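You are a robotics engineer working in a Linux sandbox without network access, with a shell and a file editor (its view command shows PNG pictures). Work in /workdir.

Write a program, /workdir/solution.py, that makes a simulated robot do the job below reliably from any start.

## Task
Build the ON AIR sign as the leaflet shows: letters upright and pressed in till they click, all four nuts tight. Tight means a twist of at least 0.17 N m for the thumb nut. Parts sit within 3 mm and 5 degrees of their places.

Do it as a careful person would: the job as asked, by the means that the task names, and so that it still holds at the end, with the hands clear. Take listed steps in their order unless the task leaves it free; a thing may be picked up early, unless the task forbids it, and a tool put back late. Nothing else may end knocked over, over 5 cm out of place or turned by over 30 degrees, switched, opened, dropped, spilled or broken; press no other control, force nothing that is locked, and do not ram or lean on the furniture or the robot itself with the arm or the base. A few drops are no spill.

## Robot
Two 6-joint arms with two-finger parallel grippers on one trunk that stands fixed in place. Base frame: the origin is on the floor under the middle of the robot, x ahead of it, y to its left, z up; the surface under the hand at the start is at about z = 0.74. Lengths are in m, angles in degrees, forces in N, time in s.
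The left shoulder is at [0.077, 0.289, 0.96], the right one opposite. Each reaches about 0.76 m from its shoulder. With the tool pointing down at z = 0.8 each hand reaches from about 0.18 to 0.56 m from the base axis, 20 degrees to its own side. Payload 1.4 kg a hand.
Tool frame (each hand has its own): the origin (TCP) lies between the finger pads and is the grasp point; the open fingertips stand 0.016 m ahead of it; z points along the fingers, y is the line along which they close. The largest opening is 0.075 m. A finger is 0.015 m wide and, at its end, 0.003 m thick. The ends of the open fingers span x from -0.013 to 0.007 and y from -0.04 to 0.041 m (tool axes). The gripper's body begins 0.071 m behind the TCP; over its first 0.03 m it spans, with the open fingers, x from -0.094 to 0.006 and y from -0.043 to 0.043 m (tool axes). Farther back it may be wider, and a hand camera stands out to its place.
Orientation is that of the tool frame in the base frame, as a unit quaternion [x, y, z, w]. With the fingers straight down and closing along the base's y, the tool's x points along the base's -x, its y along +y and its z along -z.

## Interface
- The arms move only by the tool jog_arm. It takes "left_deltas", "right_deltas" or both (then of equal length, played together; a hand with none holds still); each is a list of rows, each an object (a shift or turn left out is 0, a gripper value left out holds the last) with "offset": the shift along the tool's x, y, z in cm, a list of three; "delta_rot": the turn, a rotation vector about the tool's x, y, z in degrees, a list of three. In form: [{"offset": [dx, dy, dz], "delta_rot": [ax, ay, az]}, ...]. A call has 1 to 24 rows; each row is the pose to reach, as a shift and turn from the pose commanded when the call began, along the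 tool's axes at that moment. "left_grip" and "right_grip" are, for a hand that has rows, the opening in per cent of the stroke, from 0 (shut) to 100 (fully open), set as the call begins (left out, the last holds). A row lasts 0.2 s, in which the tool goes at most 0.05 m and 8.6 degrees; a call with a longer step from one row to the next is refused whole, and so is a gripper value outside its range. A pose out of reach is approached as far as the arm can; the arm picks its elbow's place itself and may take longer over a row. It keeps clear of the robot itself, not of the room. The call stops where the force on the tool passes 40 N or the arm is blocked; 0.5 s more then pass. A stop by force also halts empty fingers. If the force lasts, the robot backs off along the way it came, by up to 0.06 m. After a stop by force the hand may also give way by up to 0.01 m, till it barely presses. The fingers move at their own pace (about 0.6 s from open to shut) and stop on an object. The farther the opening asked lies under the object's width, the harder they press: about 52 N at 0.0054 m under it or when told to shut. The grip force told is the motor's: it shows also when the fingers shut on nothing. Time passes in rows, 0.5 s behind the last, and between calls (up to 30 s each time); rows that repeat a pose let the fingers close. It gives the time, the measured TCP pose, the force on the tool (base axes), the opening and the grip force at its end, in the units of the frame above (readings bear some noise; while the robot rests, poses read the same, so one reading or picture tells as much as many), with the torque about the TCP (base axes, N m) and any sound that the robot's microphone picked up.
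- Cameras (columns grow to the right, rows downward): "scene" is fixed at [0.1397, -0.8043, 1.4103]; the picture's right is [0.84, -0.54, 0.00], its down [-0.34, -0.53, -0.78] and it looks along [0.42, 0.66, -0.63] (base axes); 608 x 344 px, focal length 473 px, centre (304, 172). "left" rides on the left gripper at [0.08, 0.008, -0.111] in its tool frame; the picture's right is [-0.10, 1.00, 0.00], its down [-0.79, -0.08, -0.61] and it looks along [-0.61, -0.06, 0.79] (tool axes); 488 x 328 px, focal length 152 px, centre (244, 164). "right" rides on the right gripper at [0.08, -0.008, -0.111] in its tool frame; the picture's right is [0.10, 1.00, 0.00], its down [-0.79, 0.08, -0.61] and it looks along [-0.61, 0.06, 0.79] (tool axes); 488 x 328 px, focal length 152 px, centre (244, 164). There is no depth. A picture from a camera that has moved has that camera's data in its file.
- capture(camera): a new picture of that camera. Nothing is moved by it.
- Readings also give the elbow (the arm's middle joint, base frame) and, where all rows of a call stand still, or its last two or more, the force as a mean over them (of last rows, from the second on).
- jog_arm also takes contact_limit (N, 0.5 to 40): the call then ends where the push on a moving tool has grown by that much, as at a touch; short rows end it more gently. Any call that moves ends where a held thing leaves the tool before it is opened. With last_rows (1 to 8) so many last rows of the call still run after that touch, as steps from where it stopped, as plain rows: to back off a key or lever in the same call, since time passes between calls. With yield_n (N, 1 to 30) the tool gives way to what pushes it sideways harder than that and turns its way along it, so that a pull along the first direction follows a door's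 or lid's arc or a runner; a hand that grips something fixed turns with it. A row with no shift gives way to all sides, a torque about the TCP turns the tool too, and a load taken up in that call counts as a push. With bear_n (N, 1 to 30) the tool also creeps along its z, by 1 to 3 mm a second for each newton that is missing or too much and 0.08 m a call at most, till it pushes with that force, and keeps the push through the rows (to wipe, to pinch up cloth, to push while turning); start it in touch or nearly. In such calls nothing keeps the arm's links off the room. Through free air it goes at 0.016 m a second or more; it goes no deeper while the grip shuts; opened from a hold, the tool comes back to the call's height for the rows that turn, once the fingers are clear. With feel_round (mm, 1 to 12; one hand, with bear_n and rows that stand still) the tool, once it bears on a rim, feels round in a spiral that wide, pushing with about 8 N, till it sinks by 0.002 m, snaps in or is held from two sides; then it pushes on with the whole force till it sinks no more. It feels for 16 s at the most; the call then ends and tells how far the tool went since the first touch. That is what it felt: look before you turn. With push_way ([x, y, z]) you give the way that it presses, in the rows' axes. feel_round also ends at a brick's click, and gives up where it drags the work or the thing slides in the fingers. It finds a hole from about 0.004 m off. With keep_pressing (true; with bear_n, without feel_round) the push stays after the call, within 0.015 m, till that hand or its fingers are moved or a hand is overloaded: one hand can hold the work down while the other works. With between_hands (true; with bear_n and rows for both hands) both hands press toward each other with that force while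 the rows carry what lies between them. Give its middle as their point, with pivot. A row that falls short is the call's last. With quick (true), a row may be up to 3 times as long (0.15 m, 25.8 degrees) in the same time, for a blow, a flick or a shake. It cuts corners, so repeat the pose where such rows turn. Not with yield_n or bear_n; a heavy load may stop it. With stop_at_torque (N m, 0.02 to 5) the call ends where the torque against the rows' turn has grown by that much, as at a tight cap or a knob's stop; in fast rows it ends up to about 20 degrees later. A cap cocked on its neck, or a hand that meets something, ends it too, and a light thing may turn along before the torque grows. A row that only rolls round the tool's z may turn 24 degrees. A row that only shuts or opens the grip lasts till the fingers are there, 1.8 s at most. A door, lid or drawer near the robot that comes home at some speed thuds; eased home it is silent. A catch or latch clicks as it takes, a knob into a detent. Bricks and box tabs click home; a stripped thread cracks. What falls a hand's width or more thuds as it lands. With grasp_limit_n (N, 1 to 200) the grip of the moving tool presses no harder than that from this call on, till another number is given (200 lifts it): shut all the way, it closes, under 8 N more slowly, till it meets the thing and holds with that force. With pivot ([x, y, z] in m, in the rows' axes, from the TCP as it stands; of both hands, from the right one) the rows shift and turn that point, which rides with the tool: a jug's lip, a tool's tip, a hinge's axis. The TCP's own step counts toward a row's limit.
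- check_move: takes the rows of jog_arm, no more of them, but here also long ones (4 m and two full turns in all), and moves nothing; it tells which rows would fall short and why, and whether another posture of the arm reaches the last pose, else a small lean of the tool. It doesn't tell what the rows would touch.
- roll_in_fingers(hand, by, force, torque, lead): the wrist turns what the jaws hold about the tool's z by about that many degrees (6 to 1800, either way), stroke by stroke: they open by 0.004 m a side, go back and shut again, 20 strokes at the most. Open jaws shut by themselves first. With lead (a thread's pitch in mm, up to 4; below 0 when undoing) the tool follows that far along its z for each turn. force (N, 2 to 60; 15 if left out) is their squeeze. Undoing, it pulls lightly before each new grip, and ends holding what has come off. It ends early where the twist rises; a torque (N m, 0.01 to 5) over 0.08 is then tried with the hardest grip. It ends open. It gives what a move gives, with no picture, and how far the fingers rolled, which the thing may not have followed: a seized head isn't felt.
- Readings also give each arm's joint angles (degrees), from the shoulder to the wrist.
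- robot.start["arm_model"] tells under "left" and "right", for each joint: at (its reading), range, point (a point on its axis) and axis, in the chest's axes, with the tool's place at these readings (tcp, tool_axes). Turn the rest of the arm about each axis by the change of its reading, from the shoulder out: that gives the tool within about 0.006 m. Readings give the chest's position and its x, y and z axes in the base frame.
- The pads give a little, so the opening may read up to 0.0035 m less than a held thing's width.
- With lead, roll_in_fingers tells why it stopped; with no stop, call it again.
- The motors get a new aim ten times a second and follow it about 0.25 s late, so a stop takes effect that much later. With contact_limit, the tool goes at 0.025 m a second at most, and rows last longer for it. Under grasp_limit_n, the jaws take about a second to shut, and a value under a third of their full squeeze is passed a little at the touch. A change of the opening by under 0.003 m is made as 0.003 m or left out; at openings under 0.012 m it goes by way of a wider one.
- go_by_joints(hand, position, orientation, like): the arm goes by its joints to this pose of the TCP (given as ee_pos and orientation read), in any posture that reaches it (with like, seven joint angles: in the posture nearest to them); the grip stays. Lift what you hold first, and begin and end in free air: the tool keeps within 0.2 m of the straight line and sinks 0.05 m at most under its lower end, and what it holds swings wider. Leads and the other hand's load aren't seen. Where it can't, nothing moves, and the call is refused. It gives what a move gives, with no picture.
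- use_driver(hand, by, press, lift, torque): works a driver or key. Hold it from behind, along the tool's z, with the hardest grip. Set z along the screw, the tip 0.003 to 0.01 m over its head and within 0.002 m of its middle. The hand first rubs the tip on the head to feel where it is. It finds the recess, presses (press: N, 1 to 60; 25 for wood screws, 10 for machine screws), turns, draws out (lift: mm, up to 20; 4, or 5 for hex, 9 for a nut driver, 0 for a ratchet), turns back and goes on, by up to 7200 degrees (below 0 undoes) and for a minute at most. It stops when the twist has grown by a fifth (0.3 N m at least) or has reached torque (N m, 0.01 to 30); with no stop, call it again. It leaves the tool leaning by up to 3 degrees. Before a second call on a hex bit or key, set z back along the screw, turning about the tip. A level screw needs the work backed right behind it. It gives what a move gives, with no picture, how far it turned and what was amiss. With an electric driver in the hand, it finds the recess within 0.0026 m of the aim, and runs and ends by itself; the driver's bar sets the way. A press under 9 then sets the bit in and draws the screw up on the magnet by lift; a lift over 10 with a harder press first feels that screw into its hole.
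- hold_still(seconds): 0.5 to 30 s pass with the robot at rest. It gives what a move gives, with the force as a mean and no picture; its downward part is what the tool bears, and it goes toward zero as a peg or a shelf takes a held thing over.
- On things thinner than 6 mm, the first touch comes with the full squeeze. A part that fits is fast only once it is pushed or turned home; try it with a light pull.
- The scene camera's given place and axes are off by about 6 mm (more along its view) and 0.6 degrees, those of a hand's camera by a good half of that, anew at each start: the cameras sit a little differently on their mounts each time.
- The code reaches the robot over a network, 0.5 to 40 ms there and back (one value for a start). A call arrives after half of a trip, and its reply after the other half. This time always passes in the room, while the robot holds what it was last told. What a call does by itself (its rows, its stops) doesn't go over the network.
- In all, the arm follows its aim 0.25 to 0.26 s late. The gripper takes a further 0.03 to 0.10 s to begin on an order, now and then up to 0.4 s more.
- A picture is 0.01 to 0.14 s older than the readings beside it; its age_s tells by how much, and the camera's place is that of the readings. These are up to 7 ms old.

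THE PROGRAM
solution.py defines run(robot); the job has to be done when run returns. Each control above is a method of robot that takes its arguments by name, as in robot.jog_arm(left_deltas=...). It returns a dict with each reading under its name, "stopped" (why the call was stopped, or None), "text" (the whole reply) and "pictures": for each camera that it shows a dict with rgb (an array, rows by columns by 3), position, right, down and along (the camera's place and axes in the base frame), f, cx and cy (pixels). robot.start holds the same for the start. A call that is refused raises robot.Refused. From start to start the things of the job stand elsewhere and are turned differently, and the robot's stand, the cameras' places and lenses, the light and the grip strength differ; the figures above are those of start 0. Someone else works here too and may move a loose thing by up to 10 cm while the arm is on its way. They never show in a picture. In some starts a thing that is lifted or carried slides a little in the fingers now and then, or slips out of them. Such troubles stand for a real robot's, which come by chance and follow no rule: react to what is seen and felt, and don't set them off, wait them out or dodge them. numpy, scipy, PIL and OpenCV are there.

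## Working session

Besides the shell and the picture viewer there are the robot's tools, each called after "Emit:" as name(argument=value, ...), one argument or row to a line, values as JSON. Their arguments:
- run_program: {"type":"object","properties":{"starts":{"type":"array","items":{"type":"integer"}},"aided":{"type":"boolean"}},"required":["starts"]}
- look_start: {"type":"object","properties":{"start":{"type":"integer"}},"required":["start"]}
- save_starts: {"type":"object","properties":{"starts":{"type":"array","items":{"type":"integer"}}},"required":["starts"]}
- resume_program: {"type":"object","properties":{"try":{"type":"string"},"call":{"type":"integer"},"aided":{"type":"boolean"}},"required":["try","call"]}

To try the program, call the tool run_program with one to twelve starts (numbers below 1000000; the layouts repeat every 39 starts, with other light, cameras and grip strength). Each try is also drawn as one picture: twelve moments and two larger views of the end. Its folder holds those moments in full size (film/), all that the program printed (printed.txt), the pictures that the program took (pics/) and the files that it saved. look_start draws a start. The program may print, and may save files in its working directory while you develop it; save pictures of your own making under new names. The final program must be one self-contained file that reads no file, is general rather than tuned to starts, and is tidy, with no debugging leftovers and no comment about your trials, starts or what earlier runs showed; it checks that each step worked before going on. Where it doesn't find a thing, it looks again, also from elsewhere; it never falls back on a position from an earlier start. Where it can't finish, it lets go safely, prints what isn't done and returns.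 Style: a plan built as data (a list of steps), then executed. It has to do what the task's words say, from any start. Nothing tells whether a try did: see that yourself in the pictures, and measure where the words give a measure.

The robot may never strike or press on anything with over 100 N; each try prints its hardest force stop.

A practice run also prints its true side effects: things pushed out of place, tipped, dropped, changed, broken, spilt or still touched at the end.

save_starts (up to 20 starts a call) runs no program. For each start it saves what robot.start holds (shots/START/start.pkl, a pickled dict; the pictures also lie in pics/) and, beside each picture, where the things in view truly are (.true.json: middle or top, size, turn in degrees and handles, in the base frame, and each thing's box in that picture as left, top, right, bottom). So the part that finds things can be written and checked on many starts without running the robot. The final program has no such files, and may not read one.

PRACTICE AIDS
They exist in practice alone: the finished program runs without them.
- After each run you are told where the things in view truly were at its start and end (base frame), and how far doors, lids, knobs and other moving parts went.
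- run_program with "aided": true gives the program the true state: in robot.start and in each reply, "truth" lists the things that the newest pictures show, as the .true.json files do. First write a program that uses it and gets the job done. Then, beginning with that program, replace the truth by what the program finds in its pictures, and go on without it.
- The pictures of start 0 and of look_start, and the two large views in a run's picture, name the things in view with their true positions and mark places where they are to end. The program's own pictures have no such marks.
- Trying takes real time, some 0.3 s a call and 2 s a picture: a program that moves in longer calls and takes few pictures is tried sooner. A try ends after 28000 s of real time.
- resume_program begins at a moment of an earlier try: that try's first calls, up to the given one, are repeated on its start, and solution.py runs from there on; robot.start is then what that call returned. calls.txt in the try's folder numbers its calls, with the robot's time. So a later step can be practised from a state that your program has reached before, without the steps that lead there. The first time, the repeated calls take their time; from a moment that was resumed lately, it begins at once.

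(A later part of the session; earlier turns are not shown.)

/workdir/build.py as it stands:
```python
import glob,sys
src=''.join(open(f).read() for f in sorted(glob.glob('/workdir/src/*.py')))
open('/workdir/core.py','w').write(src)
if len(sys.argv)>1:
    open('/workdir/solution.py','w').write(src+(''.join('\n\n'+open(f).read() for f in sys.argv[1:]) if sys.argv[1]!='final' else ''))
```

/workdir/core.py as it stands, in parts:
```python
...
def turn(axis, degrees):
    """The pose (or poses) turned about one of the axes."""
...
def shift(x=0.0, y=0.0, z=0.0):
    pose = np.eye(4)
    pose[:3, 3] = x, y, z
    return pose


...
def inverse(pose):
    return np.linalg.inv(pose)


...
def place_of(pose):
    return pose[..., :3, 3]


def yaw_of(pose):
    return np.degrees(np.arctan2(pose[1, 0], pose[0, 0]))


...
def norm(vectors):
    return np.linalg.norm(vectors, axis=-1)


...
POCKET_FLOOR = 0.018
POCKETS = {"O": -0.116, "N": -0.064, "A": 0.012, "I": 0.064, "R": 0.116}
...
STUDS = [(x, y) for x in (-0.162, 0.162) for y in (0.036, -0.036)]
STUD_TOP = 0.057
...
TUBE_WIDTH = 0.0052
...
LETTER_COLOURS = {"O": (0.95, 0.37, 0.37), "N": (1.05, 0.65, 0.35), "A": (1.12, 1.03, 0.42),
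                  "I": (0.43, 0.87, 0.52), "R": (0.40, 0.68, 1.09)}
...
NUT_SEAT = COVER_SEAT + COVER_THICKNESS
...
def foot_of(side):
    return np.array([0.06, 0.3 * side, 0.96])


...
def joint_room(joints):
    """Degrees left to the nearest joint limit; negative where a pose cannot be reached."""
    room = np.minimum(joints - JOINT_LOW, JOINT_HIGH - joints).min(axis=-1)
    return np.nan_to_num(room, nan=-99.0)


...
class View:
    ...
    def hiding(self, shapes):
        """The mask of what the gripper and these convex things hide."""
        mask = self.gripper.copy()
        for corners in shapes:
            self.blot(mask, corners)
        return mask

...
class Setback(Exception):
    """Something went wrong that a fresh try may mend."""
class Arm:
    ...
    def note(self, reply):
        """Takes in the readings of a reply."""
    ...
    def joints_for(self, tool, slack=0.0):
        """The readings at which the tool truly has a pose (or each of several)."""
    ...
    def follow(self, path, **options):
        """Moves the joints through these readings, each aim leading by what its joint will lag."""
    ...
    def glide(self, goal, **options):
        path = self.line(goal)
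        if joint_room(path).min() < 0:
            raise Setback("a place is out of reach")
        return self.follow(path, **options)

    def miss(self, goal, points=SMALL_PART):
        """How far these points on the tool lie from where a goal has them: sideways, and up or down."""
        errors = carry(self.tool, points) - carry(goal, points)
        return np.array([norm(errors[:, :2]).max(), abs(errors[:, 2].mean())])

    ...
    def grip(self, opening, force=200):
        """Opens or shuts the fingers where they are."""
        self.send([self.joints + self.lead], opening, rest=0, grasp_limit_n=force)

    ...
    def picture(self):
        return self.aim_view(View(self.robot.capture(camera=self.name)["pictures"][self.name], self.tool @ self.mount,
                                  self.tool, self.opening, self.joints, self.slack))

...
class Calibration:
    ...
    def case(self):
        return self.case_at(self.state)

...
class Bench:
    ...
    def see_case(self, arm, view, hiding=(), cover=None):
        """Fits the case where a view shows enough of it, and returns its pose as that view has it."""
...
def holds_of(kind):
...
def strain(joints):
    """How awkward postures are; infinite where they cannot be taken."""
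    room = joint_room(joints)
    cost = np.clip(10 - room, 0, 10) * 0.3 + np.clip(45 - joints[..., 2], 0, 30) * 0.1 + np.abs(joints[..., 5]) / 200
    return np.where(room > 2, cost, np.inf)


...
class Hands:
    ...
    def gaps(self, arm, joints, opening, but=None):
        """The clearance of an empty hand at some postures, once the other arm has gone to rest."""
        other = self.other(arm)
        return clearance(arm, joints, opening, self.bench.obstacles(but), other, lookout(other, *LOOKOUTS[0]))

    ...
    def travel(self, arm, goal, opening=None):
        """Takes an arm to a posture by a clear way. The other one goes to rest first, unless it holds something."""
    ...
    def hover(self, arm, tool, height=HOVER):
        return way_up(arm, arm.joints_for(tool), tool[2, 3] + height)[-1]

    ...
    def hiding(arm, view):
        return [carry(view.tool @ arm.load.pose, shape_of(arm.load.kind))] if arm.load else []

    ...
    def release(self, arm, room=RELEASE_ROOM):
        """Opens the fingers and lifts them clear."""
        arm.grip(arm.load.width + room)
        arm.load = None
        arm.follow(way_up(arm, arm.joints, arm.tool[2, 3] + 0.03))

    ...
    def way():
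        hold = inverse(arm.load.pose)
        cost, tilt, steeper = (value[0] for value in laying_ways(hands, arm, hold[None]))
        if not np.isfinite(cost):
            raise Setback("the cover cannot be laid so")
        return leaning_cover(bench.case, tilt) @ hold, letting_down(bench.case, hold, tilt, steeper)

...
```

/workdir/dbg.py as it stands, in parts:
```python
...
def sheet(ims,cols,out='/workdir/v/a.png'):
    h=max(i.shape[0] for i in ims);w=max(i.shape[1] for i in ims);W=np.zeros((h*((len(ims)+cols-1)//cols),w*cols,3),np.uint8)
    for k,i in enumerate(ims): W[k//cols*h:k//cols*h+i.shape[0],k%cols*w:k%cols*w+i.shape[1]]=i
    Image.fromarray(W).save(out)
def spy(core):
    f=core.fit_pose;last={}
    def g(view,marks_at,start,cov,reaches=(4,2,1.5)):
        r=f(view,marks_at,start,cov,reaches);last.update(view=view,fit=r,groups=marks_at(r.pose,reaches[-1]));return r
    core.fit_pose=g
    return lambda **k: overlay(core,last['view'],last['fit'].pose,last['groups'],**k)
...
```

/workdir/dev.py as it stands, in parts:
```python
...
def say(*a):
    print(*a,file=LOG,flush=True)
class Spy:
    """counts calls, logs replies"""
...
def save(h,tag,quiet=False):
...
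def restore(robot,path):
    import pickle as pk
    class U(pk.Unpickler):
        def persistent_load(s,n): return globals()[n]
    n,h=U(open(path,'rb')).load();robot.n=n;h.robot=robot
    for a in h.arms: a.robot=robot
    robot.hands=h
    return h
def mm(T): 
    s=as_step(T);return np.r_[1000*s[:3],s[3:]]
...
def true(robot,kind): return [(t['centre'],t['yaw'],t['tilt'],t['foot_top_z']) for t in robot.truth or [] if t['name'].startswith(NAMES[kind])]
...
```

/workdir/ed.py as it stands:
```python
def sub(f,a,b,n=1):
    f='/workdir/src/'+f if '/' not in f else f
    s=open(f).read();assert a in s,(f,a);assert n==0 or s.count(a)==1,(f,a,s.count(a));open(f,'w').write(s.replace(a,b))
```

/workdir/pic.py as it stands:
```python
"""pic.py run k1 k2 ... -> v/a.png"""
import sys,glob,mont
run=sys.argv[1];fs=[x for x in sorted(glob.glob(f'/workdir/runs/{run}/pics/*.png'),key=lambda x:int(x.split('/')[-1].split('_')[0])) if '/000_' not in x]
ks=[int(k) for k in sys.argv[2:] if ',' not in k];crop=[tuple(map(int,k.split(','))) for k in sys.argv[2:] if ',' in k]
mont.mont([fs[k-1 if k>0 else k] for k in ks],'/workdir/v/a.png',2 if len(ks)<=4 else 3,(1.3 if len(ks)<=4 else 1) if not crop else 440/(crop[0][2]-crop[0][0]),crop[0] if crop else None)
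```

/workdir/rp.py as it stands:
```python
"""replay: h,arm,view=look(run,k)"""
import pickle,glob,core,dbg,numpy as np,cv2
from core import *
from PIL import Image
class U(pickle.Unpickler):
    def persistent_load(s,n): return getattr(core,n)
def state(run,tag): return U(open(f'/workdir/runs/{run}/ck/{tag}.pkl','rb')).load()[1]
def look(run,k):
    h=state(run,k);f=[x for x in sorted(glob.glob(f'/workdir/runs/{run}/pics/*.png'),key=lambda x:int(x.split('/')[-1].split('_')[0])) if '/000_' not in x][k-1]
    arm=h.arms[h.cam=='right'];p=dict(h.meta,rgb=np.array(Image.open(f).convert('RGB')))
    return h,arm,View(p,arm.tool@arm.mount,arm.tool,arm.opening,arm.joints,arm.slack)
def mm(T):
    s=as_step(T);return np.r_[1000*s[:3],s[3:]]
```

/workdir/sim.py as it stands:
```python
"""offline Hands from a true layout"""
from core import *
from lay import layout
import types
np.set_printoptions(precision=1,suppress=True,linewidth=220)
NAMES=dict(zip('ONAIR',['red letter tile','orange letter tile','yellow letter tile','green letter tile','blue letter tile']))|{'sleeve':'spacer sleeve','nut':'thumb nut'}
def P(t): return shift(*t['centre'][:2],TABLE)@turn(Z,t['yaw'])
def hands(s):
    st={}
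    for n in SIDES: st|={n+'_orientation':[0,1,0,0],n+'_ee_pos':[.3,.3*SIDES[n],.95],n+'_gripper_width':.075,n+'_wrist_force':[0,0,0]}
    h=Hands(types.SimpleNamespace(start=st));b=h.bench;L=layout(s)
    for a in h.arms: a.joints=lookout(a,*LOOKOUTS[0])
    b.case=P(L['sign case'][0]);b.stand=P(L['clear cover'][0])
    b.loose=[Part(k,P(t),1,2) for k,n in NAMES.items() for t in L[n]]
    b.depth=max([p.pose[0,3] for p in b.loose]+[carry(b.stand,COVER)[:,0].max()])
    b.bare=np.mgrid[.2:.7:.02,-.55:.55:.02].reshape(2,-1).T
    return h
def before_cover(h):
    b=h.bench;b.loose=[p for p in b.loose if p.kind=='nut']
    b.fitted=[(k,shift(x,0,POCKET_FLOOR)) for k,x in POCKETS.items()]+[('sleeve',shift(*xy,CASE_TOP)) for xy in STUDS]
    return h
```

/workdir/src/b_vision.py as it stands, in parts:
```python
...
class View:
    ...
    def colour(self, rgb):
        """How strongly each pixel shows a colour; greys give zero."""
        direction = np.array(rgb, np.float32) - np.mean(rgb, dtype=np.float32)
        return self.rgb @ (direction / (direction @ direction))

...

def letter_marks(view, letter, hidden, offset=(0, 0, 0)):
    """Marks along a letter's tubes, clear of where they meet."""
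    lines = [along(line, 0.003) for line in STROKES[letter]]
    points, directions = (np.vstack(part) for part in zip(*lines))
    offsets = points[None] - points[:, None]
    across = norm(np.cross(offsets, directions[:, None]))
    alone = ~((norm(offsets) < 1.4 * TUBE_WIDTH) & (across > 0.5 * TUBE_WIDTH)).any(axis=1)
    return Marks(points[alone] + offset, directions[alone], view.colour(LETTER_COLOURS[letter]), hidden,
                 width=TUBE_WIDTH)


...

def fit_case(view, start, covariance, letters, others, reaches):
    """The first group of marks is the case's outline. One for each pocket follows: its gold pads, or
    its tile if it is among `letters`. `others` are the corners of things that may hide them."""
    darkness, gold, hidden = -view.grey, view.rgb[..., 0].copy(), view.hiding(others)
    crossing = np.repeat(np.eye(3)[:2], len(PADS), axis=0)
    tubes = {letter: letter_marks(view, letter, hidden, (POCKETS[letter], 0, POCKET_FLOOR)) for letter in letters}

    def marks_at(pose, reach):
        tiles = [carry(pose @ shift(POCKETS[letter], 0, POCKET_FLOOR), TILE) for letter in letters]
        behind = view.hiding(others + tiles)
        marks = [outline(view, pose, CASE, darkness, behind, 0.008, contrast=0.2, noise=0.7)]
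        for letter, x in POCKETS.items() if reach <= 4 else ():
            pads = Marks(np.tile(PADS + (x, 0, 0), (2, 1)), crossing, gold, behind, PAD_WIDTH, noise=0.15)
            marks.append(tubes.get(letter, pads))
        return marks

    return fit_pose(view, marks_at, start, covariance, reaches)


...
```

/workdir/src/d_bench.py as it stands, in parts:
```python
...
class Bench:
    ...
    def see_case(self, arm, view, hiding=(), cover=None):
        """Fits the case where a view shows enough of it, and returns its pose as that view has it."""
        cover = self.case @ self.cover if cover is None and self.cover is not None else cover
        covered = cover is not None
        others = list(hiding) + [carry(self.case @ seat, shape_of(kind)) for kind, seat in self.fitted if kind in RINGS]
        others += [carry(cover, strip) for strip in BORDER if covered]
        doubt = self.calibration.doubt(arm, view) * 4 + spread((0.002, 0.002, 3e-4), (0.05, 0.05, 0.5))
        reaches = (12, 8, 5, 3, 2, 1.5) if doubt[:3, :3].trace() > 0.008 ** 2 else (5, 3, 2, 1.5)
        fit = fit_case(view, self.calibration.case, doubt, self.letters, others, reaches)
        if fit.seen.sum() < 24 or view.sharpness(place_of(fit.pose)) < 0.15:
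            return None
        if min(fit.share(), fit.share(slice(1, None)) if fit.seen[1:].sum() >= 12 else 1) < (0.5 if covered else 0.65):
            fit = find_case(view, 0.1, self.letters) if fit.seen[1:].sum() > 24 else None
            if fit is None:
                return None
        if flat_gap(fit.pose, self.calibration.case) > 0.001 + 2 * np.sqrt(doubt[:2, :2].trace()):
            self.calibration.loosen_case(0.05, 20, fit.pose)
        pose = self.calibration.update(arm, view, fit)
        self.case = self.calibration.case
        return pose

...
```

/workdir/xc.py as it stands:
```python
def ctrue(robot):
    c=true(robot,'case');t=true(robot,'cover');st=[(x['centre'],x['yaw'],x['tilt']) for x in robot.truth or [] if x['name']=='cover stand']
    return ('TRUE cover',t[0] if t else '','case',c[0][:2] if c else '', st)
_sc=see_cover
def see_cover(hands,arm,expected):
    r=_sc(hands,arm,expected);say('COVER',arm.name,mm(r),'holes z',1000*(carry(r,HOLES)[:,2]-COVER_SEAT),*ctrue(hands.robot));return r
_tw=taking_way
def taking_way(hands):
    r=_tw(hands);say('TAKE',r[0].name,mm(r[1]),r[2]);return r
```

View /workdir/v/a.png

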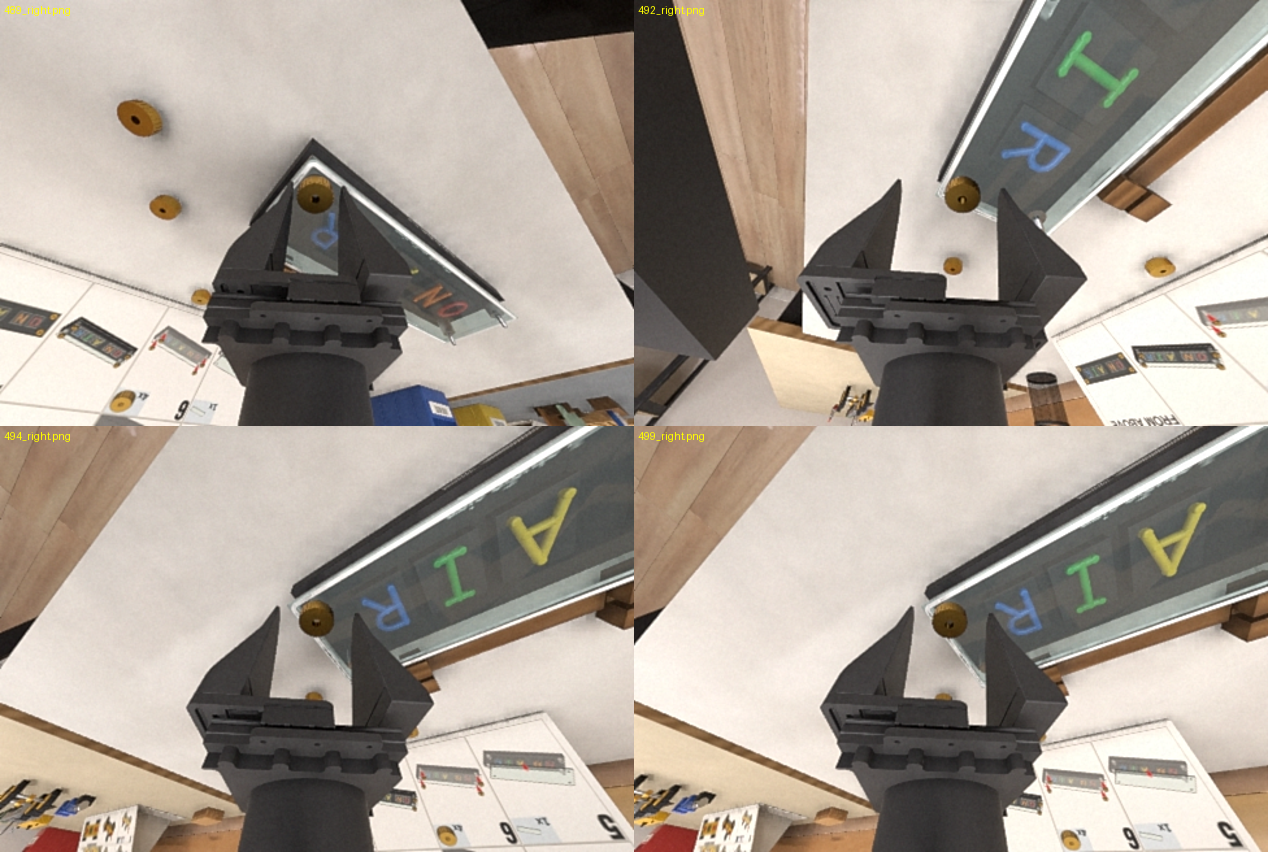

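```bash
cd /workdir; cat > x9.py <<'EOF'
def nut(robot,arm):
    arm.picture();t=min(true(robot,'nut'),key=lambda t:norm(np.array(t[0])-place_of(arm.tool)));c=true(robot,'case')
    say('NUT',t,'tool',mm(inverse(robot.hands.bench.case)@arm.tool)[:3],'case',c[0][:2] if c else '')
def run(robot):
    robot=Spy(robot);h=restore(robot,'/workdir/runs/046_start4/ck/r4.pkl')
    b=h.bench;arm=h.arms[1]
    for i,tq in enumerate((0.25,0.25,0.25,0.35,0.5)):
        r=arm.note(robot.roll_in_fingers(hand='right',by=360,lead=1.0,torque=tq));nut(robot,arm)
        say({k:v for k,v in r.items() if not k.startswith(('left_','right_','chest','text','truth'))}, r['text'][:100], r['text'][-100:])
        save(h,f'r{i}')
EOF
python3 build.py dev.py xc.py x9.py
```

```text
(no output)
```

Emit:
resume_program(
  try="046_start4",
  call=441,
  aided=true,
)

```text
start 4: the program ran to its end; ended at 1033 s after 10 calls; force stops 0; side effects: none; picture: runs/047_start4/film.png
truly, at the start (base frame, m): sign case middle [0.37, 0.048, 0.768], turned -90.0 degrees; spacer sleeve middle [0.57, -0.164, 0.75], turned -127.0 degrees; spacer sleeve middle [0.24, -0.082, 0.75], turned -135.0 degrees; spacer sleeve middle [0.554, -0.11, 0.75], turned 138.0 degrees; spacer sleeve middle [0.489, -0.334, 0.75], turned -36.0 degrees; clear cover middle [0.481, 0.023, 0.802], turned -88.0 degrees; red letter tile middle [0.284, 0.444, 0.749], turned 63.0 degrees; orange letter tile middle [0.226, 0.134, 0.749], turned -59.0 degrees; yellow letter tile middle [0.584, 0.132, 0.749], turned 50.0 degrees; green letter tile middle [0.401, 0.443, 0.749], turned -87.0 degrees; blue letter tile middle [0.274, 0.284, 0.749], turned 135.0 degrees; thumb nut middle [0.466, -0.208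, 0.747], turned -131.0 degrees; thumb nut middle [0.609, -0.118, 0.747], turned -109.0 degrees; thumb nut middle [0.302, -0.238, 0.747], turned 102.0 degrees; thumb nut middle [0.388, -0.248, 0.747], turned 20.0 degrees; cover stand middle [0.481, 0.023, 0.752], turned -88.0 degrees
truly, at the end (base frame, m): sign case middle [0.369, 0.047, 0.768], turned -90.0 degrees; spacer sleeve middle [0.405, -0.115, 0.771], turned 60.0 degrees; spacer sleeve middle [0.403, 0.21, 0.771], turned -158.0 degrees; spacer sleeve middle [0.333, -0.116, 0.771], turned -102.0 degrees; spacer sleeve middle [0.332, 0.208, 0.771], turned 58.0 degrees; clear cover middle [0.37, 0.048, 0.783], turned -90.0 degrees; red letter tile middle [0.368, 0.163, 0.766], turned 90.0 degrees; orange letter tile middle [0.368, 0.111, 0.766], turned -89.0 degrees; yellow letter tile middle [0.369, 0.035, 0.766], turned -90.0 degrees; green letter tile middle [0.369, -0.017, 0.766], turned 90.0 degrees; blue letter tile middle [0.369, -0.069, 0.766], turned -90.0 degrees; thumb nut middle [0.466, -0.208, 0.747], turned -131.0 degrees; thumb nut middle [0.609, -0.118, 0.747], turned -109.0 degrees; thumb nut middle [0.333, -0.115, 0.793], turned 95.0 degrees; thumb nut middle [0.388, -0.248, 0.747], turned 20.0 degrees; cover stand middle [0.479, 0.024, 0.752], turned -88.0 degrees
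```

```bash
cd /workdir; R=$(ls -d runs/* | tail -1); cat $R/log.txt | grep -v "^left_\|capture"| cut -c1-660 | head -70
```

```text
  #442 942.5 roll r n=0 {'by': 360, 'lead': 1.0, 'torque': 0.25} [ 340.9 -109.4  812.4] F [-0.39, -0.02, -0.02] w 0.075 T [0.01, 0.02, -0.04] fingers rolled: 107.0 | strokes: 3 | stopped: the twist at the wrist rose to the torque asked for
NUT ([0.334, -0.114, 0.793], 111.0, 0, [0.786, 0.801]) tool [162.83 -29.41  74.1 ] case ([0.369, 0.048, 0.768], -90.0)
{'stopped': 'the twist at the wrist rose to the torque asked for', 'time_s': 942.5, 'fingers rolled': 107.0, 'strokes': 3, 'pictures': {}} time_s: 942.5
lef  1.0]]
fingers rolled: 107.0
strokes: 3
stopped: the twist at the wrist rose to the torque asked for
CHECKPOINT r0 443
  #444 961.0 roll r n=0 {'by': 360, 'lead': 1.0, 'torque': 0.25} [ 341.4 -109.1  811.1] F [-0.53, -0.69, -0.14] w 0.0353 T [0.02, 0.02, -0.01] fingers rolled: 48.0 | strokes: 2 | stopped: the twist at the wrist rose to the torque asked for
NUT ([0.334, -0.115, 0.793], 111.0, 0, [0.786, 0.801]) tool [162.61 -28.95  72.74] case ([0.369, 0.048, 0.768], -90.0)
{'stopped': 'the twist at the wrist rose to the torque asked for', 'time_s': 961.0, 'fingers rolled': 48.0, 'strokes': 2, 'pictures': {}} time_s: 961.0
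lef , 1.0]]
fingers rolled: 48.0
strokes: 2
stopped: the twist at the wrist rose to the torque asked for
CHECKPOINT r1 445
  #446 977.5 roll r n=0 {'by': 360, 'lead': 1.0, 'torque': 0.25} [ 341.1 -108.9  810.2] F [-0.74, -0.55, 0.13] w 0.0353 T [0.02, -0.02, 0.03] fingers rolled: 49.0 | strokes: 2 | stopped: the twist at the wrist rose to the torque asked for
NUT ([0.334, -0.115, 0.793], 111.0, 0, [0.786, 0.801]) tool [162.44 -29.24  71.81] case ([0.369, 0.047, 0.768], -90.0)
{'stopped': 'the twist at the wrist rose to the torque asked for', 'time_s': 977.5, 'fingers rolled': 49.0, 'strokes': 2, 'pictures': {}} time_s: 977.5
lef , 1.0]]
fingers rolled: 49.0
strokes: 2
stopped: the twist at the wrist rose to the torque asked for
CHECKPOINT r2 447
  #448 1007.3 roll r n=0 {'by': 360, 'lead': 1.0, 'torque': 0.35} [ 334.7 -106.3  807.8] F [-0.21, 0.17, 0.28] w 0.0556 T [-0.01, 0.01, 0.01] fingers rolled: 35.0 | strokes: 3 | stopped: the twist at the wrist rose to the torque asked for
NUT ([0.334, -0.115, 0.793], 104.0, 0, [0.786, 0.801]) tool [162.31 -35.93  68.83] case ([0.369, 0.047, 0.768], -90.0)
{'stopped': 'the twist at the wrist rose to the torque asked for', 'time_s': 1007.3, 'fingers rolled': 35.0, 'strokes': 3, 'pictures': {}} time_s: 1007.3
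le , 1.0]]
fingers rolled: 35.0
strokes: 3
stopped: the twist at the wrist rose to the torque asked for
CHECKPOINT r3 449
  #450 1033.2 roll r n=0 {'by': 360, 'lead': 1.0, 'torque': 0.5} [ 331.9 -114.9  804.9] F [0.11, -0.45, 0.36] w 0.0585 T [-0.09, 0.0, 0.02] fingers rolled: 70.0 | strokes: 2 | stopped: the twist at the wrist rose to the torque asked for
NUT ([0.333, -0.115, 0.793], 95.0, 0, [0.786, 0.801]) tool [169.26 -38.8   66.55] case ([0.369, 0.047, 0.768], -90.0)
{'stopped': 'the twist at the wrist rose to the torque asked for', 'time_s': 1033.2, 'fingers rolled': 70.0, 'strokes': 2, 'pictures': {}} time_s: 1033.2
lef , 1.0]]
fingers rolled: 70.0
strokes: 2
stopped: the twist at the wrist rose to the torque asked for
CHECKPOINT r4 451
```

```bash
cd /workdir; cat > n1.py <<'EOF'
from sim import *
hold=holds_of('nut')[0]
for s in range(39):
    h=before_cover(hands(s));b=h.bench;b.cover=shift(z=.0445);b.cover_in_stand=False
    out=[]
    for xy in STUDS:
        best=(0,)
        for a in h.arms:
            yaws=np.arange(-180,180,5)
            ok=np.ones(len(yaws),bool)
            for z in (NUT_SEAT,STUD_TOP+.005):
                T=shift(*place_of(b.case@shift(*xy,z)))@turn(Z,yaws)@hold.pose
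                J=a.joints_for(T);o=joint_room(J)>2
                if o.any(): o[o]=h.gaps(a,J[o],.035,'cover')>-.05
                ok&=o
            r=norm((place_of(b.case@shift(*xy))-foot_of(a.side))[:2])
            best=max(best,(int(ok.sum()*5),-round(r,3),a.name[0]))
        out.append(best)
    if min(o[0] for o in out)<230: print(s,np.round(place_of(b.case)[:2]*1000),round(yaw_of(b.case)),out)
EOF
python3 n1.py
```

```text
0 [ 511. -101.] -88 [(45, np.float64(-0.537), 'l'), (240, np.float64(-0.475), 'l'), (190, np.float64(-0.494), 'r'), (245, np.float64(-0.422), 'r')]
13 [ 521. -105.] -90 [(0, np.float64(-0.553), 'l'), (220, np.float64(-0.49), 'l'), (165, np.float64(-0.498), 'r'), (245, np.float64(-0.426), 'r')]
14 [ 475. -104.] -91 [(105, np.float64(-0.515), 'l'), (240, np.float64(-0.452), 'l'), (245, np.float64(-0.449), 'r'), (245, np.float64(-0.378), 'r')]
17 [495.  93.] -90 [(245, np.float64(-0.473), 'l'), (245, np.float64(-0.402), 'l'), (80, np.float64(-0.525), 'r'), (245, np.float64(-0.461), 'r')]
20 [497. -75.] -83 [(160, np.float64(-0.499), 'l'), (245, np.float64(-0.44), 'l'), (170, np.float64(-0.497), 'r'), (240, np.float64(-0.425), 'r')]
21 [525.  54.] -90 [(130, np.float64(-0.508), 'l'), (240, np.float64(-0.437), 'l'), (45, np.float64(-0.537), 'r'), (245, np.float64(-0.47), 'r')]
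25 [ 456. -107.] 92 [(245, np.float64(-0.367), 'r'), (245, np.float64(-0.439), 'r'), (245, np.float64(-0.432), 'l'), (205, np.float64(-0.491), 'l')]
26 [ 505. -100.] -90 [(45, np.float64(-0.537), 'l'), (245, np.float64(-0.473), 'l'), (245, np.float64(-0.482), 'r'), (245, np.float64(-0.411), 'r')]
33 [483.  13.] -98 [(170, np.float64(-0.499), 'l'), (240, np.float64(-0.428), 'l'), (245, np.float64(-0.46), 'r'), (245, np.float64(-0.397), 'r')]
38 [ 455. -100.] -90 [(200, np.float64(-0.492), 'l'), (245, np.float64(-0.431), 'l'), (245, np.float64(-0.433), 'r'), (245, np.float64(-0.361), 'r')]
```

```bash
cd /workdir; cat dbg.py; cat > z7.py <<'EOF'
from rp import *
import sys
np.set_printoptions(precision=2,suppress=True,linewidth=220)
run=sys.argv[1];ims=[]
ov=dbg.spy(core)
fc=core.fit_case
def f(*a):
    r=fc(*a);print('  ',a[-1],r.seen,r.agreed,mm(inverse(a[1])@r.pose));return r
core.fit_case=f
core.find_case=lambda *a:None
for k in map(int,sys.argv[2:]):
    h,arm,v=look(run,k);b=h.bench
    case=b.see_case(arm,v,h.hiding(arm,v));ims.append(ov(scale=3)[200:700,450:1150]);print(k,case is not None)
dbg.sheet(ims,2)
EOF
python3 build.py; python3 z7.py 044_start4 2 3 4 5
```

```text
import numpy as np, cv2, pickle
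from PIL import Image
np.set_printoptions(precision=2,suppress=True,linewidth=200)
def overlay(core,view,pose,groups,reach=1.5,scale=4,crop=None,gamma=.7):
    im=cv2.resize((np.clip(view.rgb*.8,0,1)**gamma*255).astype(np.uint8),None,fx=scale,fy=scale,interpolation=cv2.INTER_CUBIC)
    allp=[]
    for m in groups:
        P,n,t,f=core.measure(view,pose,m,reach)
        if not len(P): continue
        u=view.project(core.carry(pose,P));e=t-(u*n).sum(1);allp.append(u)
        for a,b,ee,ff in zip(u,n,e,f):
            c=(0,255,0) if ff and abs(ee)<.8 else (255,0,0) if ff else (255,0,255)
            p=(a+.5)*scale-.5;cv2.circle(im,tuple(np.rint(p).astype(int)),1,c,-1)
    if crop and allp:
        c=(np.vstack(allp).min(0)+np.vstack(allp).max(0))/2*scale;im=cv2.getRectSubPix(im,crop,tuple(np.rint(c)))
    return im
def sheet(ims,cols,out='/workdir/v/a.png'):
    h=max(i.shape[0] for i in ims);w=max(i.shape[1] for i in ims);W=np.zeros((h*((len(ims)+cols-1)//cols),w*cols,3),np.uint8)
    for k,i in enumerate(ims): W[k//cols*h:k//cols*h+i.shape[0],k%cols*w:k%cols*w+i.shape[1]]=i
    Image.fromarray(W).save(out)
def spy(core):
    f=core.fit_pose;last={}
    def g(view,marks_at,start,cov,reaches=(4,2,1.5)):
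        r=f(view,marks_at,start,cov,reaches);last.update(view=view,fit=r,groups=marks_at(r.pose,reaches[-1]));return r
    core.fit_pose=g
    return lambda **k: overlay(core,last['view'],last['fit'].pose,last['groups'],**k)
def campose(core,p): return core.frame(np.array([p['right'],p['down'],p['along']]).T,p['position'])
   (5, 3, 2, 1.5) [48 14 12 10 12 14] [43  0  0  0  0  0] [-3.57  6.11  2.61  0.18  0.11  0.34]
2 False
   (5, 3, 2, 1.5) [31 27 18 10  3  0] [1 0 0 0 0 0] [ 0.05 -0.   -0.02 -0.   -0.   -0.  ]
3 False
   (5, 3, 2, 1.5) [63 28 18 10  3  0] [48  0  0  0  0  0] [ 0.25 -2.25 -0.02 -0.   -0.   -0.04]
4 False
   (5, 3, 2, 1.5) [72 28 18  9  2  1] [57  0  0  0  0  0] [ 1.7  -5.68 -0.19 -0.03 -0.03  0.25]
5 False
```

```bash
cd /workdir; python3 - <<'EOF'
s=open('rp.py').read()
s=s.replace("if '/000_' not in x][k-1]","if '/000_' not in x][k-1-len(glob.glob(f'/workdir/runs/{run}/ck/[0-9]*.pkl'))]")
open('rp.py','w').write(s)
s=open('pic.py').read()
s=s.replace("ks=[","fs=fs[-len(glob.glob(f'/workdir/runs/{run}/ck/[0-9]*.pkl')):]\nks=[")
open('pic.py','w').write(s)
EOF
python3 z7.py 044_start4 2 3 4 5
```

```text
   (5, 3, 2, 1.5) [50 19 15 10 12 15] [44  2  0  0  4  8] [-0.57 -0.74  1.8   0.13  0.03 -0.03]
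2 False
   (5, 3, 2, 1.5) [48 27 18 10  4  0] [47 10 10  6  4  0] [-1.02 -0.13 -0.15 -0.02 -0.03 -0.12]
3 True
   (5, 3, 2, 1.5) [55 26 18  9  3  1] [53  9  8  7  3  1] [-1.63 -0.15  0.22 -0.02 -0.   -0.02]
4 False
   (5, 3, 2, 1.5) [56 23 16  8  1  3] [54  2  7  6  1  3] [-1.13 -0.8   0.23 -0.11 -0.02  0.02]
5 False
```

View /workdir/v/a.png

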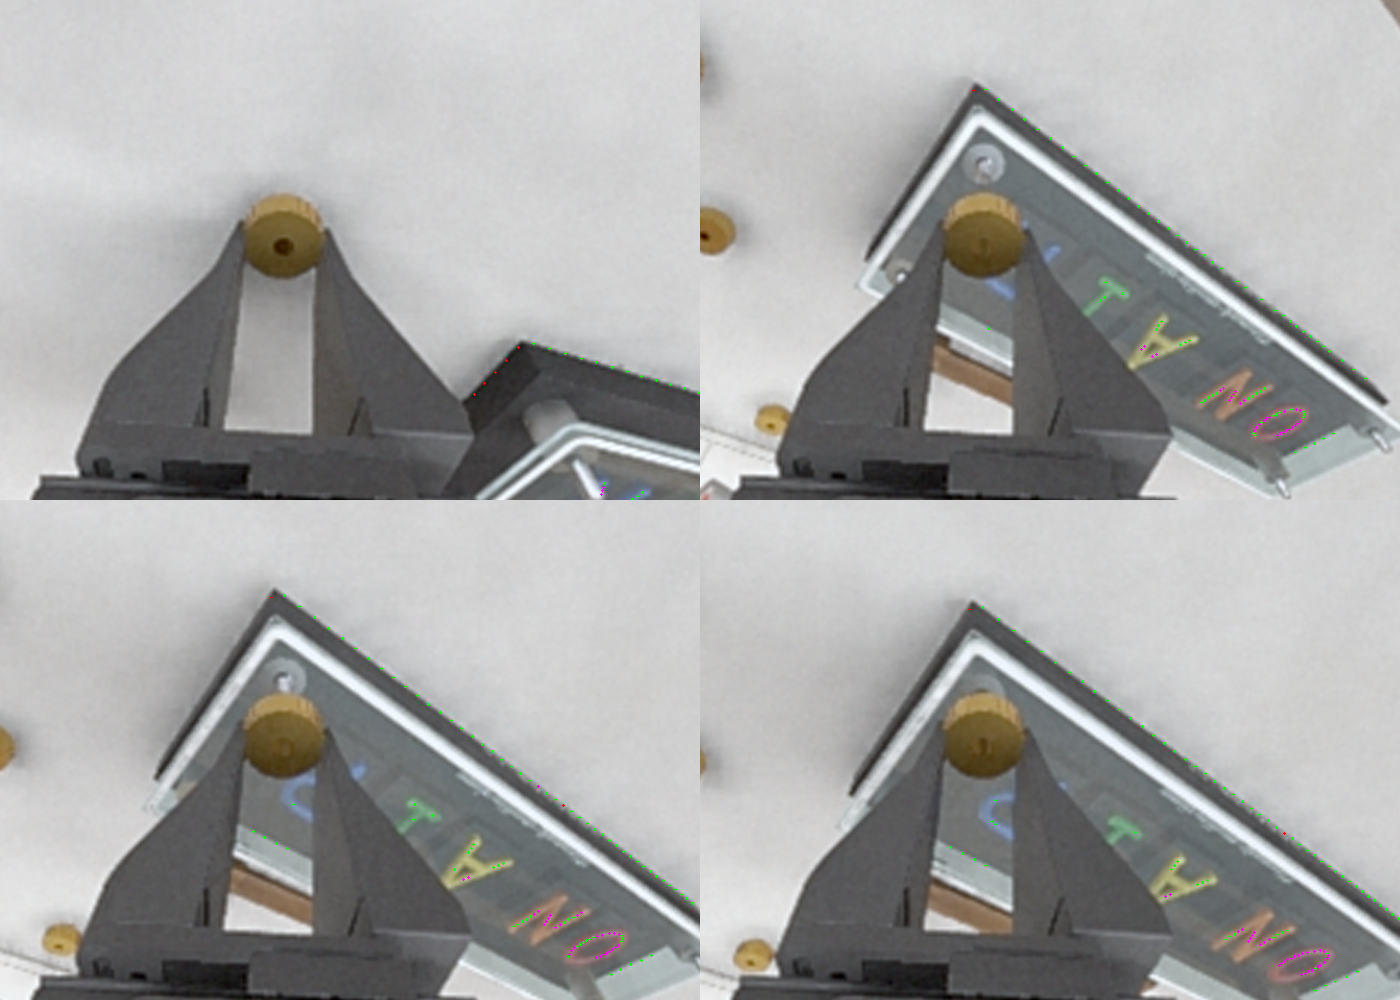

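```bash
cd /workdir; cat > e4.py <<'EOF'
from ed import sub
sub('b_vision.py','def letter_marks(view, letter, hidden, offset=(0, 0, 0)):','def letter_marks(view, letter, hidden, offset=(0, 0, 0), contrast=0.15):')
sub('b_vision.py','''view.colour(LETTER_COLOURS[letter]), hidden,
                 width=TUBE_WIDTH)''','''view.colour(LETTER_COLOURS[letter]), hidden,
                 TUBE_WIDTH, contrast)''')
sub('b_vision.py','''def fit_case(view, start, covariance, letters, others, reaches):''','''def fit_case(view, start, covariance, letters, others, reaches, covered=False):''')
sub('b_vision.py','''    tubes = {letter: letter_marks(view, letter, hidden, (POCKETS[letter], 0, POCKET_FLOOR)) for letter in letters}''','''    tubes = {letter: letter_marks(view, letter, hidden, (POCKETS[letter], 0, POCKET_FLOOR), 0.06 if covered else 0.15)
             for letter in letters}''')
sub('d_bench.py','self.letters, others, reaches)','self.letters, others, reaches, covered)')
EOF
python3 e4.py; python3 build.py; python3 z7.py 044_start4 2 3 4 5
cat > src/i_nuts.py <<'EOF'


# ---------------------------------------------------------------------------------------------
# The thumb nuts: turned down stroke by stroke about the stud, then twisted tight
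# ---------------------------------------------------------------------------------------------

STROKE_STEP, STROKE_MOST = 5, 150
TURNING_ROOM = 0.012
TIGHT, NUT_TURNS = 0.3, 6


def turning_way(hands, nut):
    """The arm that can best turn a nut, and the tool's poses along one stroke."""
    yaws, ways = np.arange(180, -180, -STROKE_STEP), []
    for arm, hold in itertools.product(hands.arms, holds_of("nut")):
        tools = nut @ turn(Z, yaws) @ shift(z=0.0075 - hold.lift) @ hold.pose
        joints = arm.joints_for(tools)
        costs = strain(joints)
        if np.isfinite(costs).any():
            clear = hands.gaps(arm, joints[np.isfinite(costs)], hold.width + TURNING_ROOM) > 0.003
            costs[np.isfinite(costs)] += np.where(clear, 0, np.inf)
        for stroke in range(30, STROKE_MOST + 1, 15):
            spans = (np.arange(len(yaws))[:, None] + np.arange(stroke // STROKE_STEP + 1)) % len(yaws)
            worst = costs[spans].max(axis=1)
            ways.append((worst.min() + 360 / stroke + abs(hold.pitch) / 5, arm, tools[spans[worst.argmin()]]))
    cost, *way = min(ways, key=lambda way: way[0])
    if not np.isfinite(cost):
        raise Setback("the nut cannot be turned where it is")
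    return way
EOF
cat > x9.py <<'EOF'
def nut(robot,arm):
    arm.picture();t=min(true(robot,'nut'),key=lambda t:norm(np.array(t[0])-place_of(arm.tool)));c=true(robot,'case')
    say('NUT',t,'tool',mm(inverse(robot.hands.bench.case)@arm.tool)[:3],'case',c[0][:2] if c else '')
def run(robot):
    robot=Spy(robot);h=restore(robot,'/workdir/runs/045_start4/ck/on.pkl')
    b=h.bench;arm=h.arms[1]
    arm.glide(arm.tool);h.release(arm);nut(robot,arm)
    arm,tools=turning_way(h,b.case@shift(*STUDS[3],NUT_SEAT));say(len(tools),arm.joints_for(tools[[0,-1]]))
    W=.0246
    h.travel(arm,h.hover(arm,tools[0],.02),W+TURNING_ROOM);arm.glide(tools[0])
    for i in range(20):
        say('miss',1000*arm.miss(tools[0]))
        arm.grip(0,20)
        j0=arm.tool
        done=arm.follow(arm.joints_for(tools[1:]),stop_at_torque=0.2)
        say('turned',yaw_of(j0@inverse(arm.tool)),'miss',1000*arm.miss(tools[-1]),done);nut(robot,arm)
        if not done: break
        arm.grip(W+TURNING_ROOM)
        arm.follow(arm.joints_for(tools[-2::-1]))
    save(h,'snug')
EOF
python3 build.py dev.py xc.py x9.py
```

```text
   True [49 18 15 10 12 15] [48 15 10  5 12 13] [ 1.24 -1.29  2.79  0.18  0.03 -0.03]
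2 True
   True [47 28 18 10  4  0] [46 28 17 10  4  0] [-0.89 -0.16  0.04  0.    0.02 -0.11]
3 True
   True [55 26 18 10  3  1] [53 26 15 10  3  1] [-1.6  -0.17  0.3  -0.01  0.02 -0.01]
4 True
   True [57 24 16  8  1  3] [56 24 14  8  1  3] [-1.02 -0.85  0.43 -0.07  0.05  0.04]
5 True
```

Emit:
resume_program(
  try="045_start4",
  call=425,
  aided=true,
)

```text
start 4: the program ran to its end; ended at 882 s after 115 calls; force stops 0; side effects: none; picture: runs/048_start4/film.png
truly, at the start (base frame, m): sign case middle [0.37, 0.048, 0.768], turned -90.0 degrees; spacer sleeve middle [0.57, -0.164, 0.75], turned -127.0 degrees; spacer sleeve middle [0.24, -0.082, 0.75], turned -135.0 degrees; spacer sleeve middle [0.554, -0.11, 0.75], turned 138.0 degrees; spacer sleeve middle [0.489, -0.334, 0.75], turned -36.0 degrees; clear cover middle [0.481, 0.023, 0.802], turned -88.0 degrees; red letter tile middle [0.284, 0.444, 0.749], turned 63.0 degrees; orange letter tile middle [0.226, 0.134, 0.749], turned -59.0 degrees; yellow letter tile middle [0.584, 0.132, 0.749], turned 50.0 degrees; green letter tile middle [0.401, 0.443, 0.749], turned -87.0 degrees; blue letter tile middle [0.274, 0.284, 0.749], turned 135.0 degrees; thumb nut middle [0.466, -0.208, 0.747], turned -131.0 degrees; thumb nut middle [0.609, -0.118, 0.747], turned -109.0 degrees; thumb nut middle [0.302, -0.238, 0.747], turned 102.0 degrees; thumb nut middle [0.388, -0.248, 0.747], turned 20.0 degrees; cover stand middle [0.481, 0.023, 0.752], turned -88.0 degrees
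truly, at the end (base frame, m): sign case middle [0.369, 0.048, 0.768], turned -90.0 degrees; spacer sleeve middle [0.406, -0.114, 0.771], turned 61.0 degrees; spacer sleeve middle [0.404, 0.21, 0.771], turned -158.0 degrees; spacer sleeve middle [0.335, -0.115, 0.771], turned -102.0 degrees; spacer sleeve middle [0.332, 0.209, 0.771], turned 58.0 degrees; clear cover middle [0.37, 0.048, 0.783], turned -90.0 degrees; red letter tile middle [0.369, 0.164, 0.766], turned 91.0 degrees; orange letter tile middle [0.369, 0.112, 0.766], turned -89.0 degrees; yellow letter tile middle [0.37, 0.036, 0.766], turned -90.0 degrees; green letter tile middle [0.37, -0.016, 0.766], turned 90.0 degrees; blue letter tile middle [0.37, -0.068, 0.766], turned -89.0 degrees; thumb nut middle [0.466, -0.208, 0.747], turned -131.0 degrees; thumb nut middle [0.609, -0.118, 0.747], turned -109.0 degrees; thumb nut middle [0.335, -0.115, 0.793], turned 108.0 degrees; thumb nut middle [0.388, -0.248, 0.747], turned 20.0 degrees; cover stand middle [0.479, 0.024, 0.752], turned -88.0 degrees
```

```bash
cd /workdir; R=$(ls -d runs/* | tail -1); cat $R/log.txt | grep -v "capture"| sed "s/{'grasp[^}]*}//; s/ jog_//; s/{'stop_at[^}]*}//" | tr -s ' '| cut -c1-200 | awk 'NR<32 || /NUT|turned|stop/' 
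```

```text
 #426 595.3 r n=2 [ 336.2 -105.2 812.7] F [0.08, -0.58, 6.05] w 0.0238 
 #427 596.6 r n=1 [ 336.5 -105.5 813.4] F [0.32, 0.18, 0.03] w 0.0298 
 #428 598.1 r n=5 [ 334.7 -106.5 842.7] F [0.5, 1.3, -0.6] w 0.0298 
NUT ([0.335, -0.114, 0.799], 116.0, 0, [0.792, 0.807]) tool [160.19 -36.38 103.87] case ([0.369, 0.048, 0.768], -90.0)
31 [[ 42.56 25.72 113.27 38.89 90.09 -70.02]
 [ 28.01 26.14 113. 38.95 90.04 65.43]]
 #430 601.6 r n=14 [ 334.7 -104.9 831.5] F [1.58, 1.18, -0.36] w 0.0298 
 #431 602.5 r n=1 [ 334.9 -105.1 831.4] F [0.83, 0.26, -0.51] w 0.0368 
 #432 603.8 r n=4 [ 334.1 -103.9 811.8] F [0.4, -0.1, 1.6] w 0.0368 
miss [0.09 0.1 ]
 #433 605.5 r n=1 [ 332.9 -103.9 809.5] F [0.12, -0.23, 0.44] w 0.0242 
 #434 610.9 r n=24 [ 334.4 -109.2 807.9] F [2.9, 0.6, -1.4] w 0.0242 T [0.04, 0.02, 0.06] 
 #435 613.0 r n=8 [ 333.8 -109.5 808.1] F [1.2, 1.3, -2.1] w 0.0242 T [-0.02, 0.03, 0.02] 
turned 149.6803060685826 miss [0.7 2.08] True
NUT ([0.335, -0.114, 0.799], -32.0, 0, [0.791, 0.807]) tool [161.99 -36.71 69.42] case ([0.369, 0.048, 0.768], -90.0)
 #437 613.9 r n=1 [ 332.2 -109.6 809.3] F [0.5, 0.25, -0.8] w 0.0363 
 #438 619.2 r n=24 [ 335.1 -104.7 812.9] F [2.2, 0.4, 0.0] w 0.0363 
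 #439 621.3 r n=8 [ 334.6 -103.2 813.9] F [1.1, 0.7, -1.0] w 0.0363 
miss [0.97 2.16]
 #440 622.8 r n=1 [ 333.8 -103.7 814.1] F [0.29, 0.4, -0.13] w 0.0239 
 #441 628.9 r n=24 [ 335.3 -109.1 811.4] F [0.5, 0.4, -0.1] w 0.0239 T [0.08, -0.04, 0.02] 
 #442 631.0 r n=8 [ 334.5 -110.1 811.4] F [1.1, 0.8, 0.2] w 0.0239 T [-0.04, 0.04, 0.06] 
turned 149.16248533438954 miss [0.65 1.24] True
NUT ([0.335, -0.114, 0.799], 178.0, 0, [0.791, 0.806]) tool [162.51 -36.02 72.74] case ([0.369, 0.048, 0.768], -90.0)
 #444 631.9 r n=1 [ 334.3 -109.5 811.5] F [0.46, 0.4, -0.04] w 0.037 
 #445 637.2 r n=24 [ 334.2 -104.6 809.4] F [1.6, 0.8, -0.2] w 0.037 
 #446 639.4 r n=8 [ 333.9 -103. 810.7] F [0.9, 0.0, 0.7] w 0.037 
miss [1.06 1.02]
 #447 641.1 r n=1 [ 333.7 -103.6 810.4] F [0.4, 0.63, -0.37] w 0.0227 
 #448 649.2 r n=24 [ 335.8 -109.3 808.6] F [1.7, 0.3, -0.4] w 0.0227 T [0.0, -0.07, 0.06] 
 #449 651.3 r n=8 [ 334.8 -110.3 808.6] F [1.7, -0.2, -0.2] w 0.0227 T [0.03, -0.05, 0.03] 
turned 148.75309441151748 miss [1.01 1.52] True
NUT ([0.335, -0.114, 0.798], 29.0, 0, [0.791, 0.806]) tool [162.74 -35.72 69.98] case ([0.37, 0.048, 0.768], -90.0)
turned 148.6034456768895 miss [0.73 0.72] True
NUT ([0.335, -0.114, 0.798], -112.0, 0, [0.79, 0.805]) tool [162.34 -36.43 72.22] case ([0.37, 0.048, 0.768], -90.0)
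turned 149.1655404318575 miss [0.7 0.98] True
NUT ([0.335, -0.114, 0.797], 102.0, 0, [0.79, 0.805]) tool [162.46 -35.94 70.51] case ([0.37, 0.048, 0.768], -90.0)
turned 148.8990581368427 miss [0.68 0.04] True
NUT ([0.335, -0.114, 0.797], -49.0, 0, [0.789, 0.804]) tool [162.42 -35.82 71.46] case ([0.37, 0.048, 0.768], -90.0)
turned 148.86088036568242 miss [0.41 0.45] True
NUT ([0.335, -0.115, 0.797], 163.0, 0, [0.789, 0.804]) tool [162.15 -36.1 71.05] case ([0.37, 0.048, 0.768], -89.0)
turned 148.65223776478734 miss [0.64 0.08] True
NUT ([0.335, -0.115, 0.796], 19.0, 0, [0.789, 0.804]) tool [162.16 -36.43 71.42] case ([0.37, 0.048, 0.768], -89.0)
turned 149.15590936349707 miss [0.72 0.67] True
NUT ([0.335, -0.115, 0.796], -129.0, 0, [0.788, 0.803]) tool [162.54 -35.83 70.83] case ([0.37, 0.048, 0.768], -89.0)
turned 148.79891388272333 miss [0.45 0.54] True
NUT ([0.335, -0.115, 0.795], 76.0, 0, [0.788, 0.803]) tool [162.03 -35.81 72.04] case ([0.37, 0.048, 0.768], -89.0)
turned 148.8927410107569 miss [1.98 1.06] True
NUT ([0.335, -0.115, 0.795], -61.0, 0, [0.787, 0.802]) tool [163.53 -35.17 70.44] case ([0.37, 0.048, 0.768], -89.0)
turned 149.316791662132 miss [0.72 0.53] True
NUT ([0.335, -0.115, 0.795], 162.0, 0, [0.787, 0.802]) tool [162.33 -35.62 72.03] case ([0.37, 0.048, 0.768], -89.0)
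turned 149.02022520135057 miss [0.78 0.96] True
NUT ([0.335, -0.115, 0.794], 19.0, 0, [0.787, 0.802]) tool [162.55 -35.83 70.54] case ([0.37, 0.048, 0.768], -89.0)
turned 149.1512498704324 miss [0.18 0.66] True
NUT ([0.335, -0.115, 0.794], -130.0, 0, [0.786, 0.801]) tool [161.97 -36.15 72.16] case ([0.37, 0.048, 0.768], -89.0)
turned 148.29137849176334 miss [0.56 1.13] True
NUT ([0.335, -0.115, 0.793], 108.0, 0, [0.786, 0.801]) tool [161.96 -36.2 70.37] case ([0.37, 0.048, 0.768], -89.0)
 #539 882.3 r n=24 [346.9 -97.6 812. ] F [2.5, 0.6, -0.1] w 0.0 T [0.02, 0.02, 0.01] stopped in row 17 (right hand): the held thing left the tool; the commanded pose is now the measured one
turned 72.90427751320597 miss [31.76 1.07] False
NUT ([0.335, -0.115, 0.793], 108.0, 0, [0.786, 0.801]) tool [152.12 -24.58 72.55] case ([0.369, 0.048, 0.768], -90.0)
```

```bash
cd /workdir; R=$(ls -d runs/* | tail -1); cat $R/log.txt | grep -v "capture"| sed "s/{'grasp[^}]*}//; s/ jog_//; s/{'stop_at[^}]*}//" | tr -s ' '| cut -c1-200 | tail -16;  grep -o " T \[.*\]" $R/log.txt | tr -d '\n'
```

```text
 #530 859.3 r n=8 [ 332.7 -103.9 810.5] F [0.4, 0.3, -0.8] w 0.0363 
miss [1.68 1.15]
 #531 860.8 r n=1 [ 334.2 -103.6 810.7] F [0.67, 0.71, -0.16] w 0.0232 
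 #532 866.1 r n=24 [ 336. -109.1 808.8] F [1.4, 0.0, -0.2] w 0.023 T [-0.03, 0.04, 0.2] 
 #533 868.6 r n=8 [ 334.3 -109.5 809. ] F [1.1, 0.4, -0.6] w 0.0237 T [0.12, -0.08, 0.06] 
turned 148.29137849176334 miss [0.56 1.13] True
NUT ([0.335, -0.115, 0.793], 108.0, 0, [0.786, 0.801]) tool [161.96 -36.2 70.37] case ([0.37, 0.048, 0.768], -89.0)
 #535 869.5 r n=1 [ 335.4 -109.1 810.3] F [1.15, 0.53, -0.76] w 0.0365 
 #536 874.8 r n=24 [ 335.7 -106. 812. ] F [1.2, 0.3, 0.3] w 0.0365 
 #537 876.9 r n=8 [ 336.3 -104.3 813.5] F [1.9, 0.6, 0.6] w 0.0365 
miss [2.48 1.78]
 #538 878.5 r n=1 [ 334.9 -105.4 813.4] F [0.64, 0.64, -0.12] w 0.0242 
 #539 882.3 r n=24 [346.9 -97.6 812. ] F [2.5, 0.6, -0.1] w 0.0 T [0.02, 0.02, 0.01] stopped in row 17 (right hand): the held thing left the tool; the commanded pose is now the measured one
turned 72.90427751320597 miss [31.76 1.07] False
NUT ([0.335, -0.115, 0.793], 108.0, 0, [0.786, 0.801]) tool [152.12 -24.58 72.55] case ([0.369, 0.048, 0.768], -90.0)
CHECKPOINT snug 540
 T [0.04, 0.02, 0.06] T [-0.02, 0.03, 0.02] T [0.08, -0.04, 0.02] T [-0.04, 0.04, 0.06] T [0.0, -0.07, 0.06] T [0.03, -0.05, 0.03] T [-0.02, -0.06, 0.03] T [-0.01, -0.01, 0.04] T [0.07, -0.04, 0.04] T [0.0, -0.08, 0.02] T [0.0, 0.0, 0.01] T [0.07, -0.09, 0.03] T [0.12, -0.06, 0.03] T [0.08, -0.06, -0.02] T [-0.06, 0.03, 0.05] T [-0.04, 0.0, 0.05] T [-0.06, -0.03, 0.05] T [0.09, -0.05, 0.06] T [-0.04, 0.06, 0.03] T [-0.02, 0.0, 0.06] T [0.13, -0.01, 0.03] T [-0.04, -0.08, 0.02] T [0.0, 0.04, 0.05] T [0.13, 0.0, 0.03] T [-0.04, -0.02, 0.03] T [0.06, -0.08, 0.05] T [-0.04, 0.04, 0.02] T [-0.1, 0.05, 0.03] T [-0.03, 0.04, 0.2] T [0.12, -0.08, 0.06] T [0.02, 0.02, 0.01]
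```

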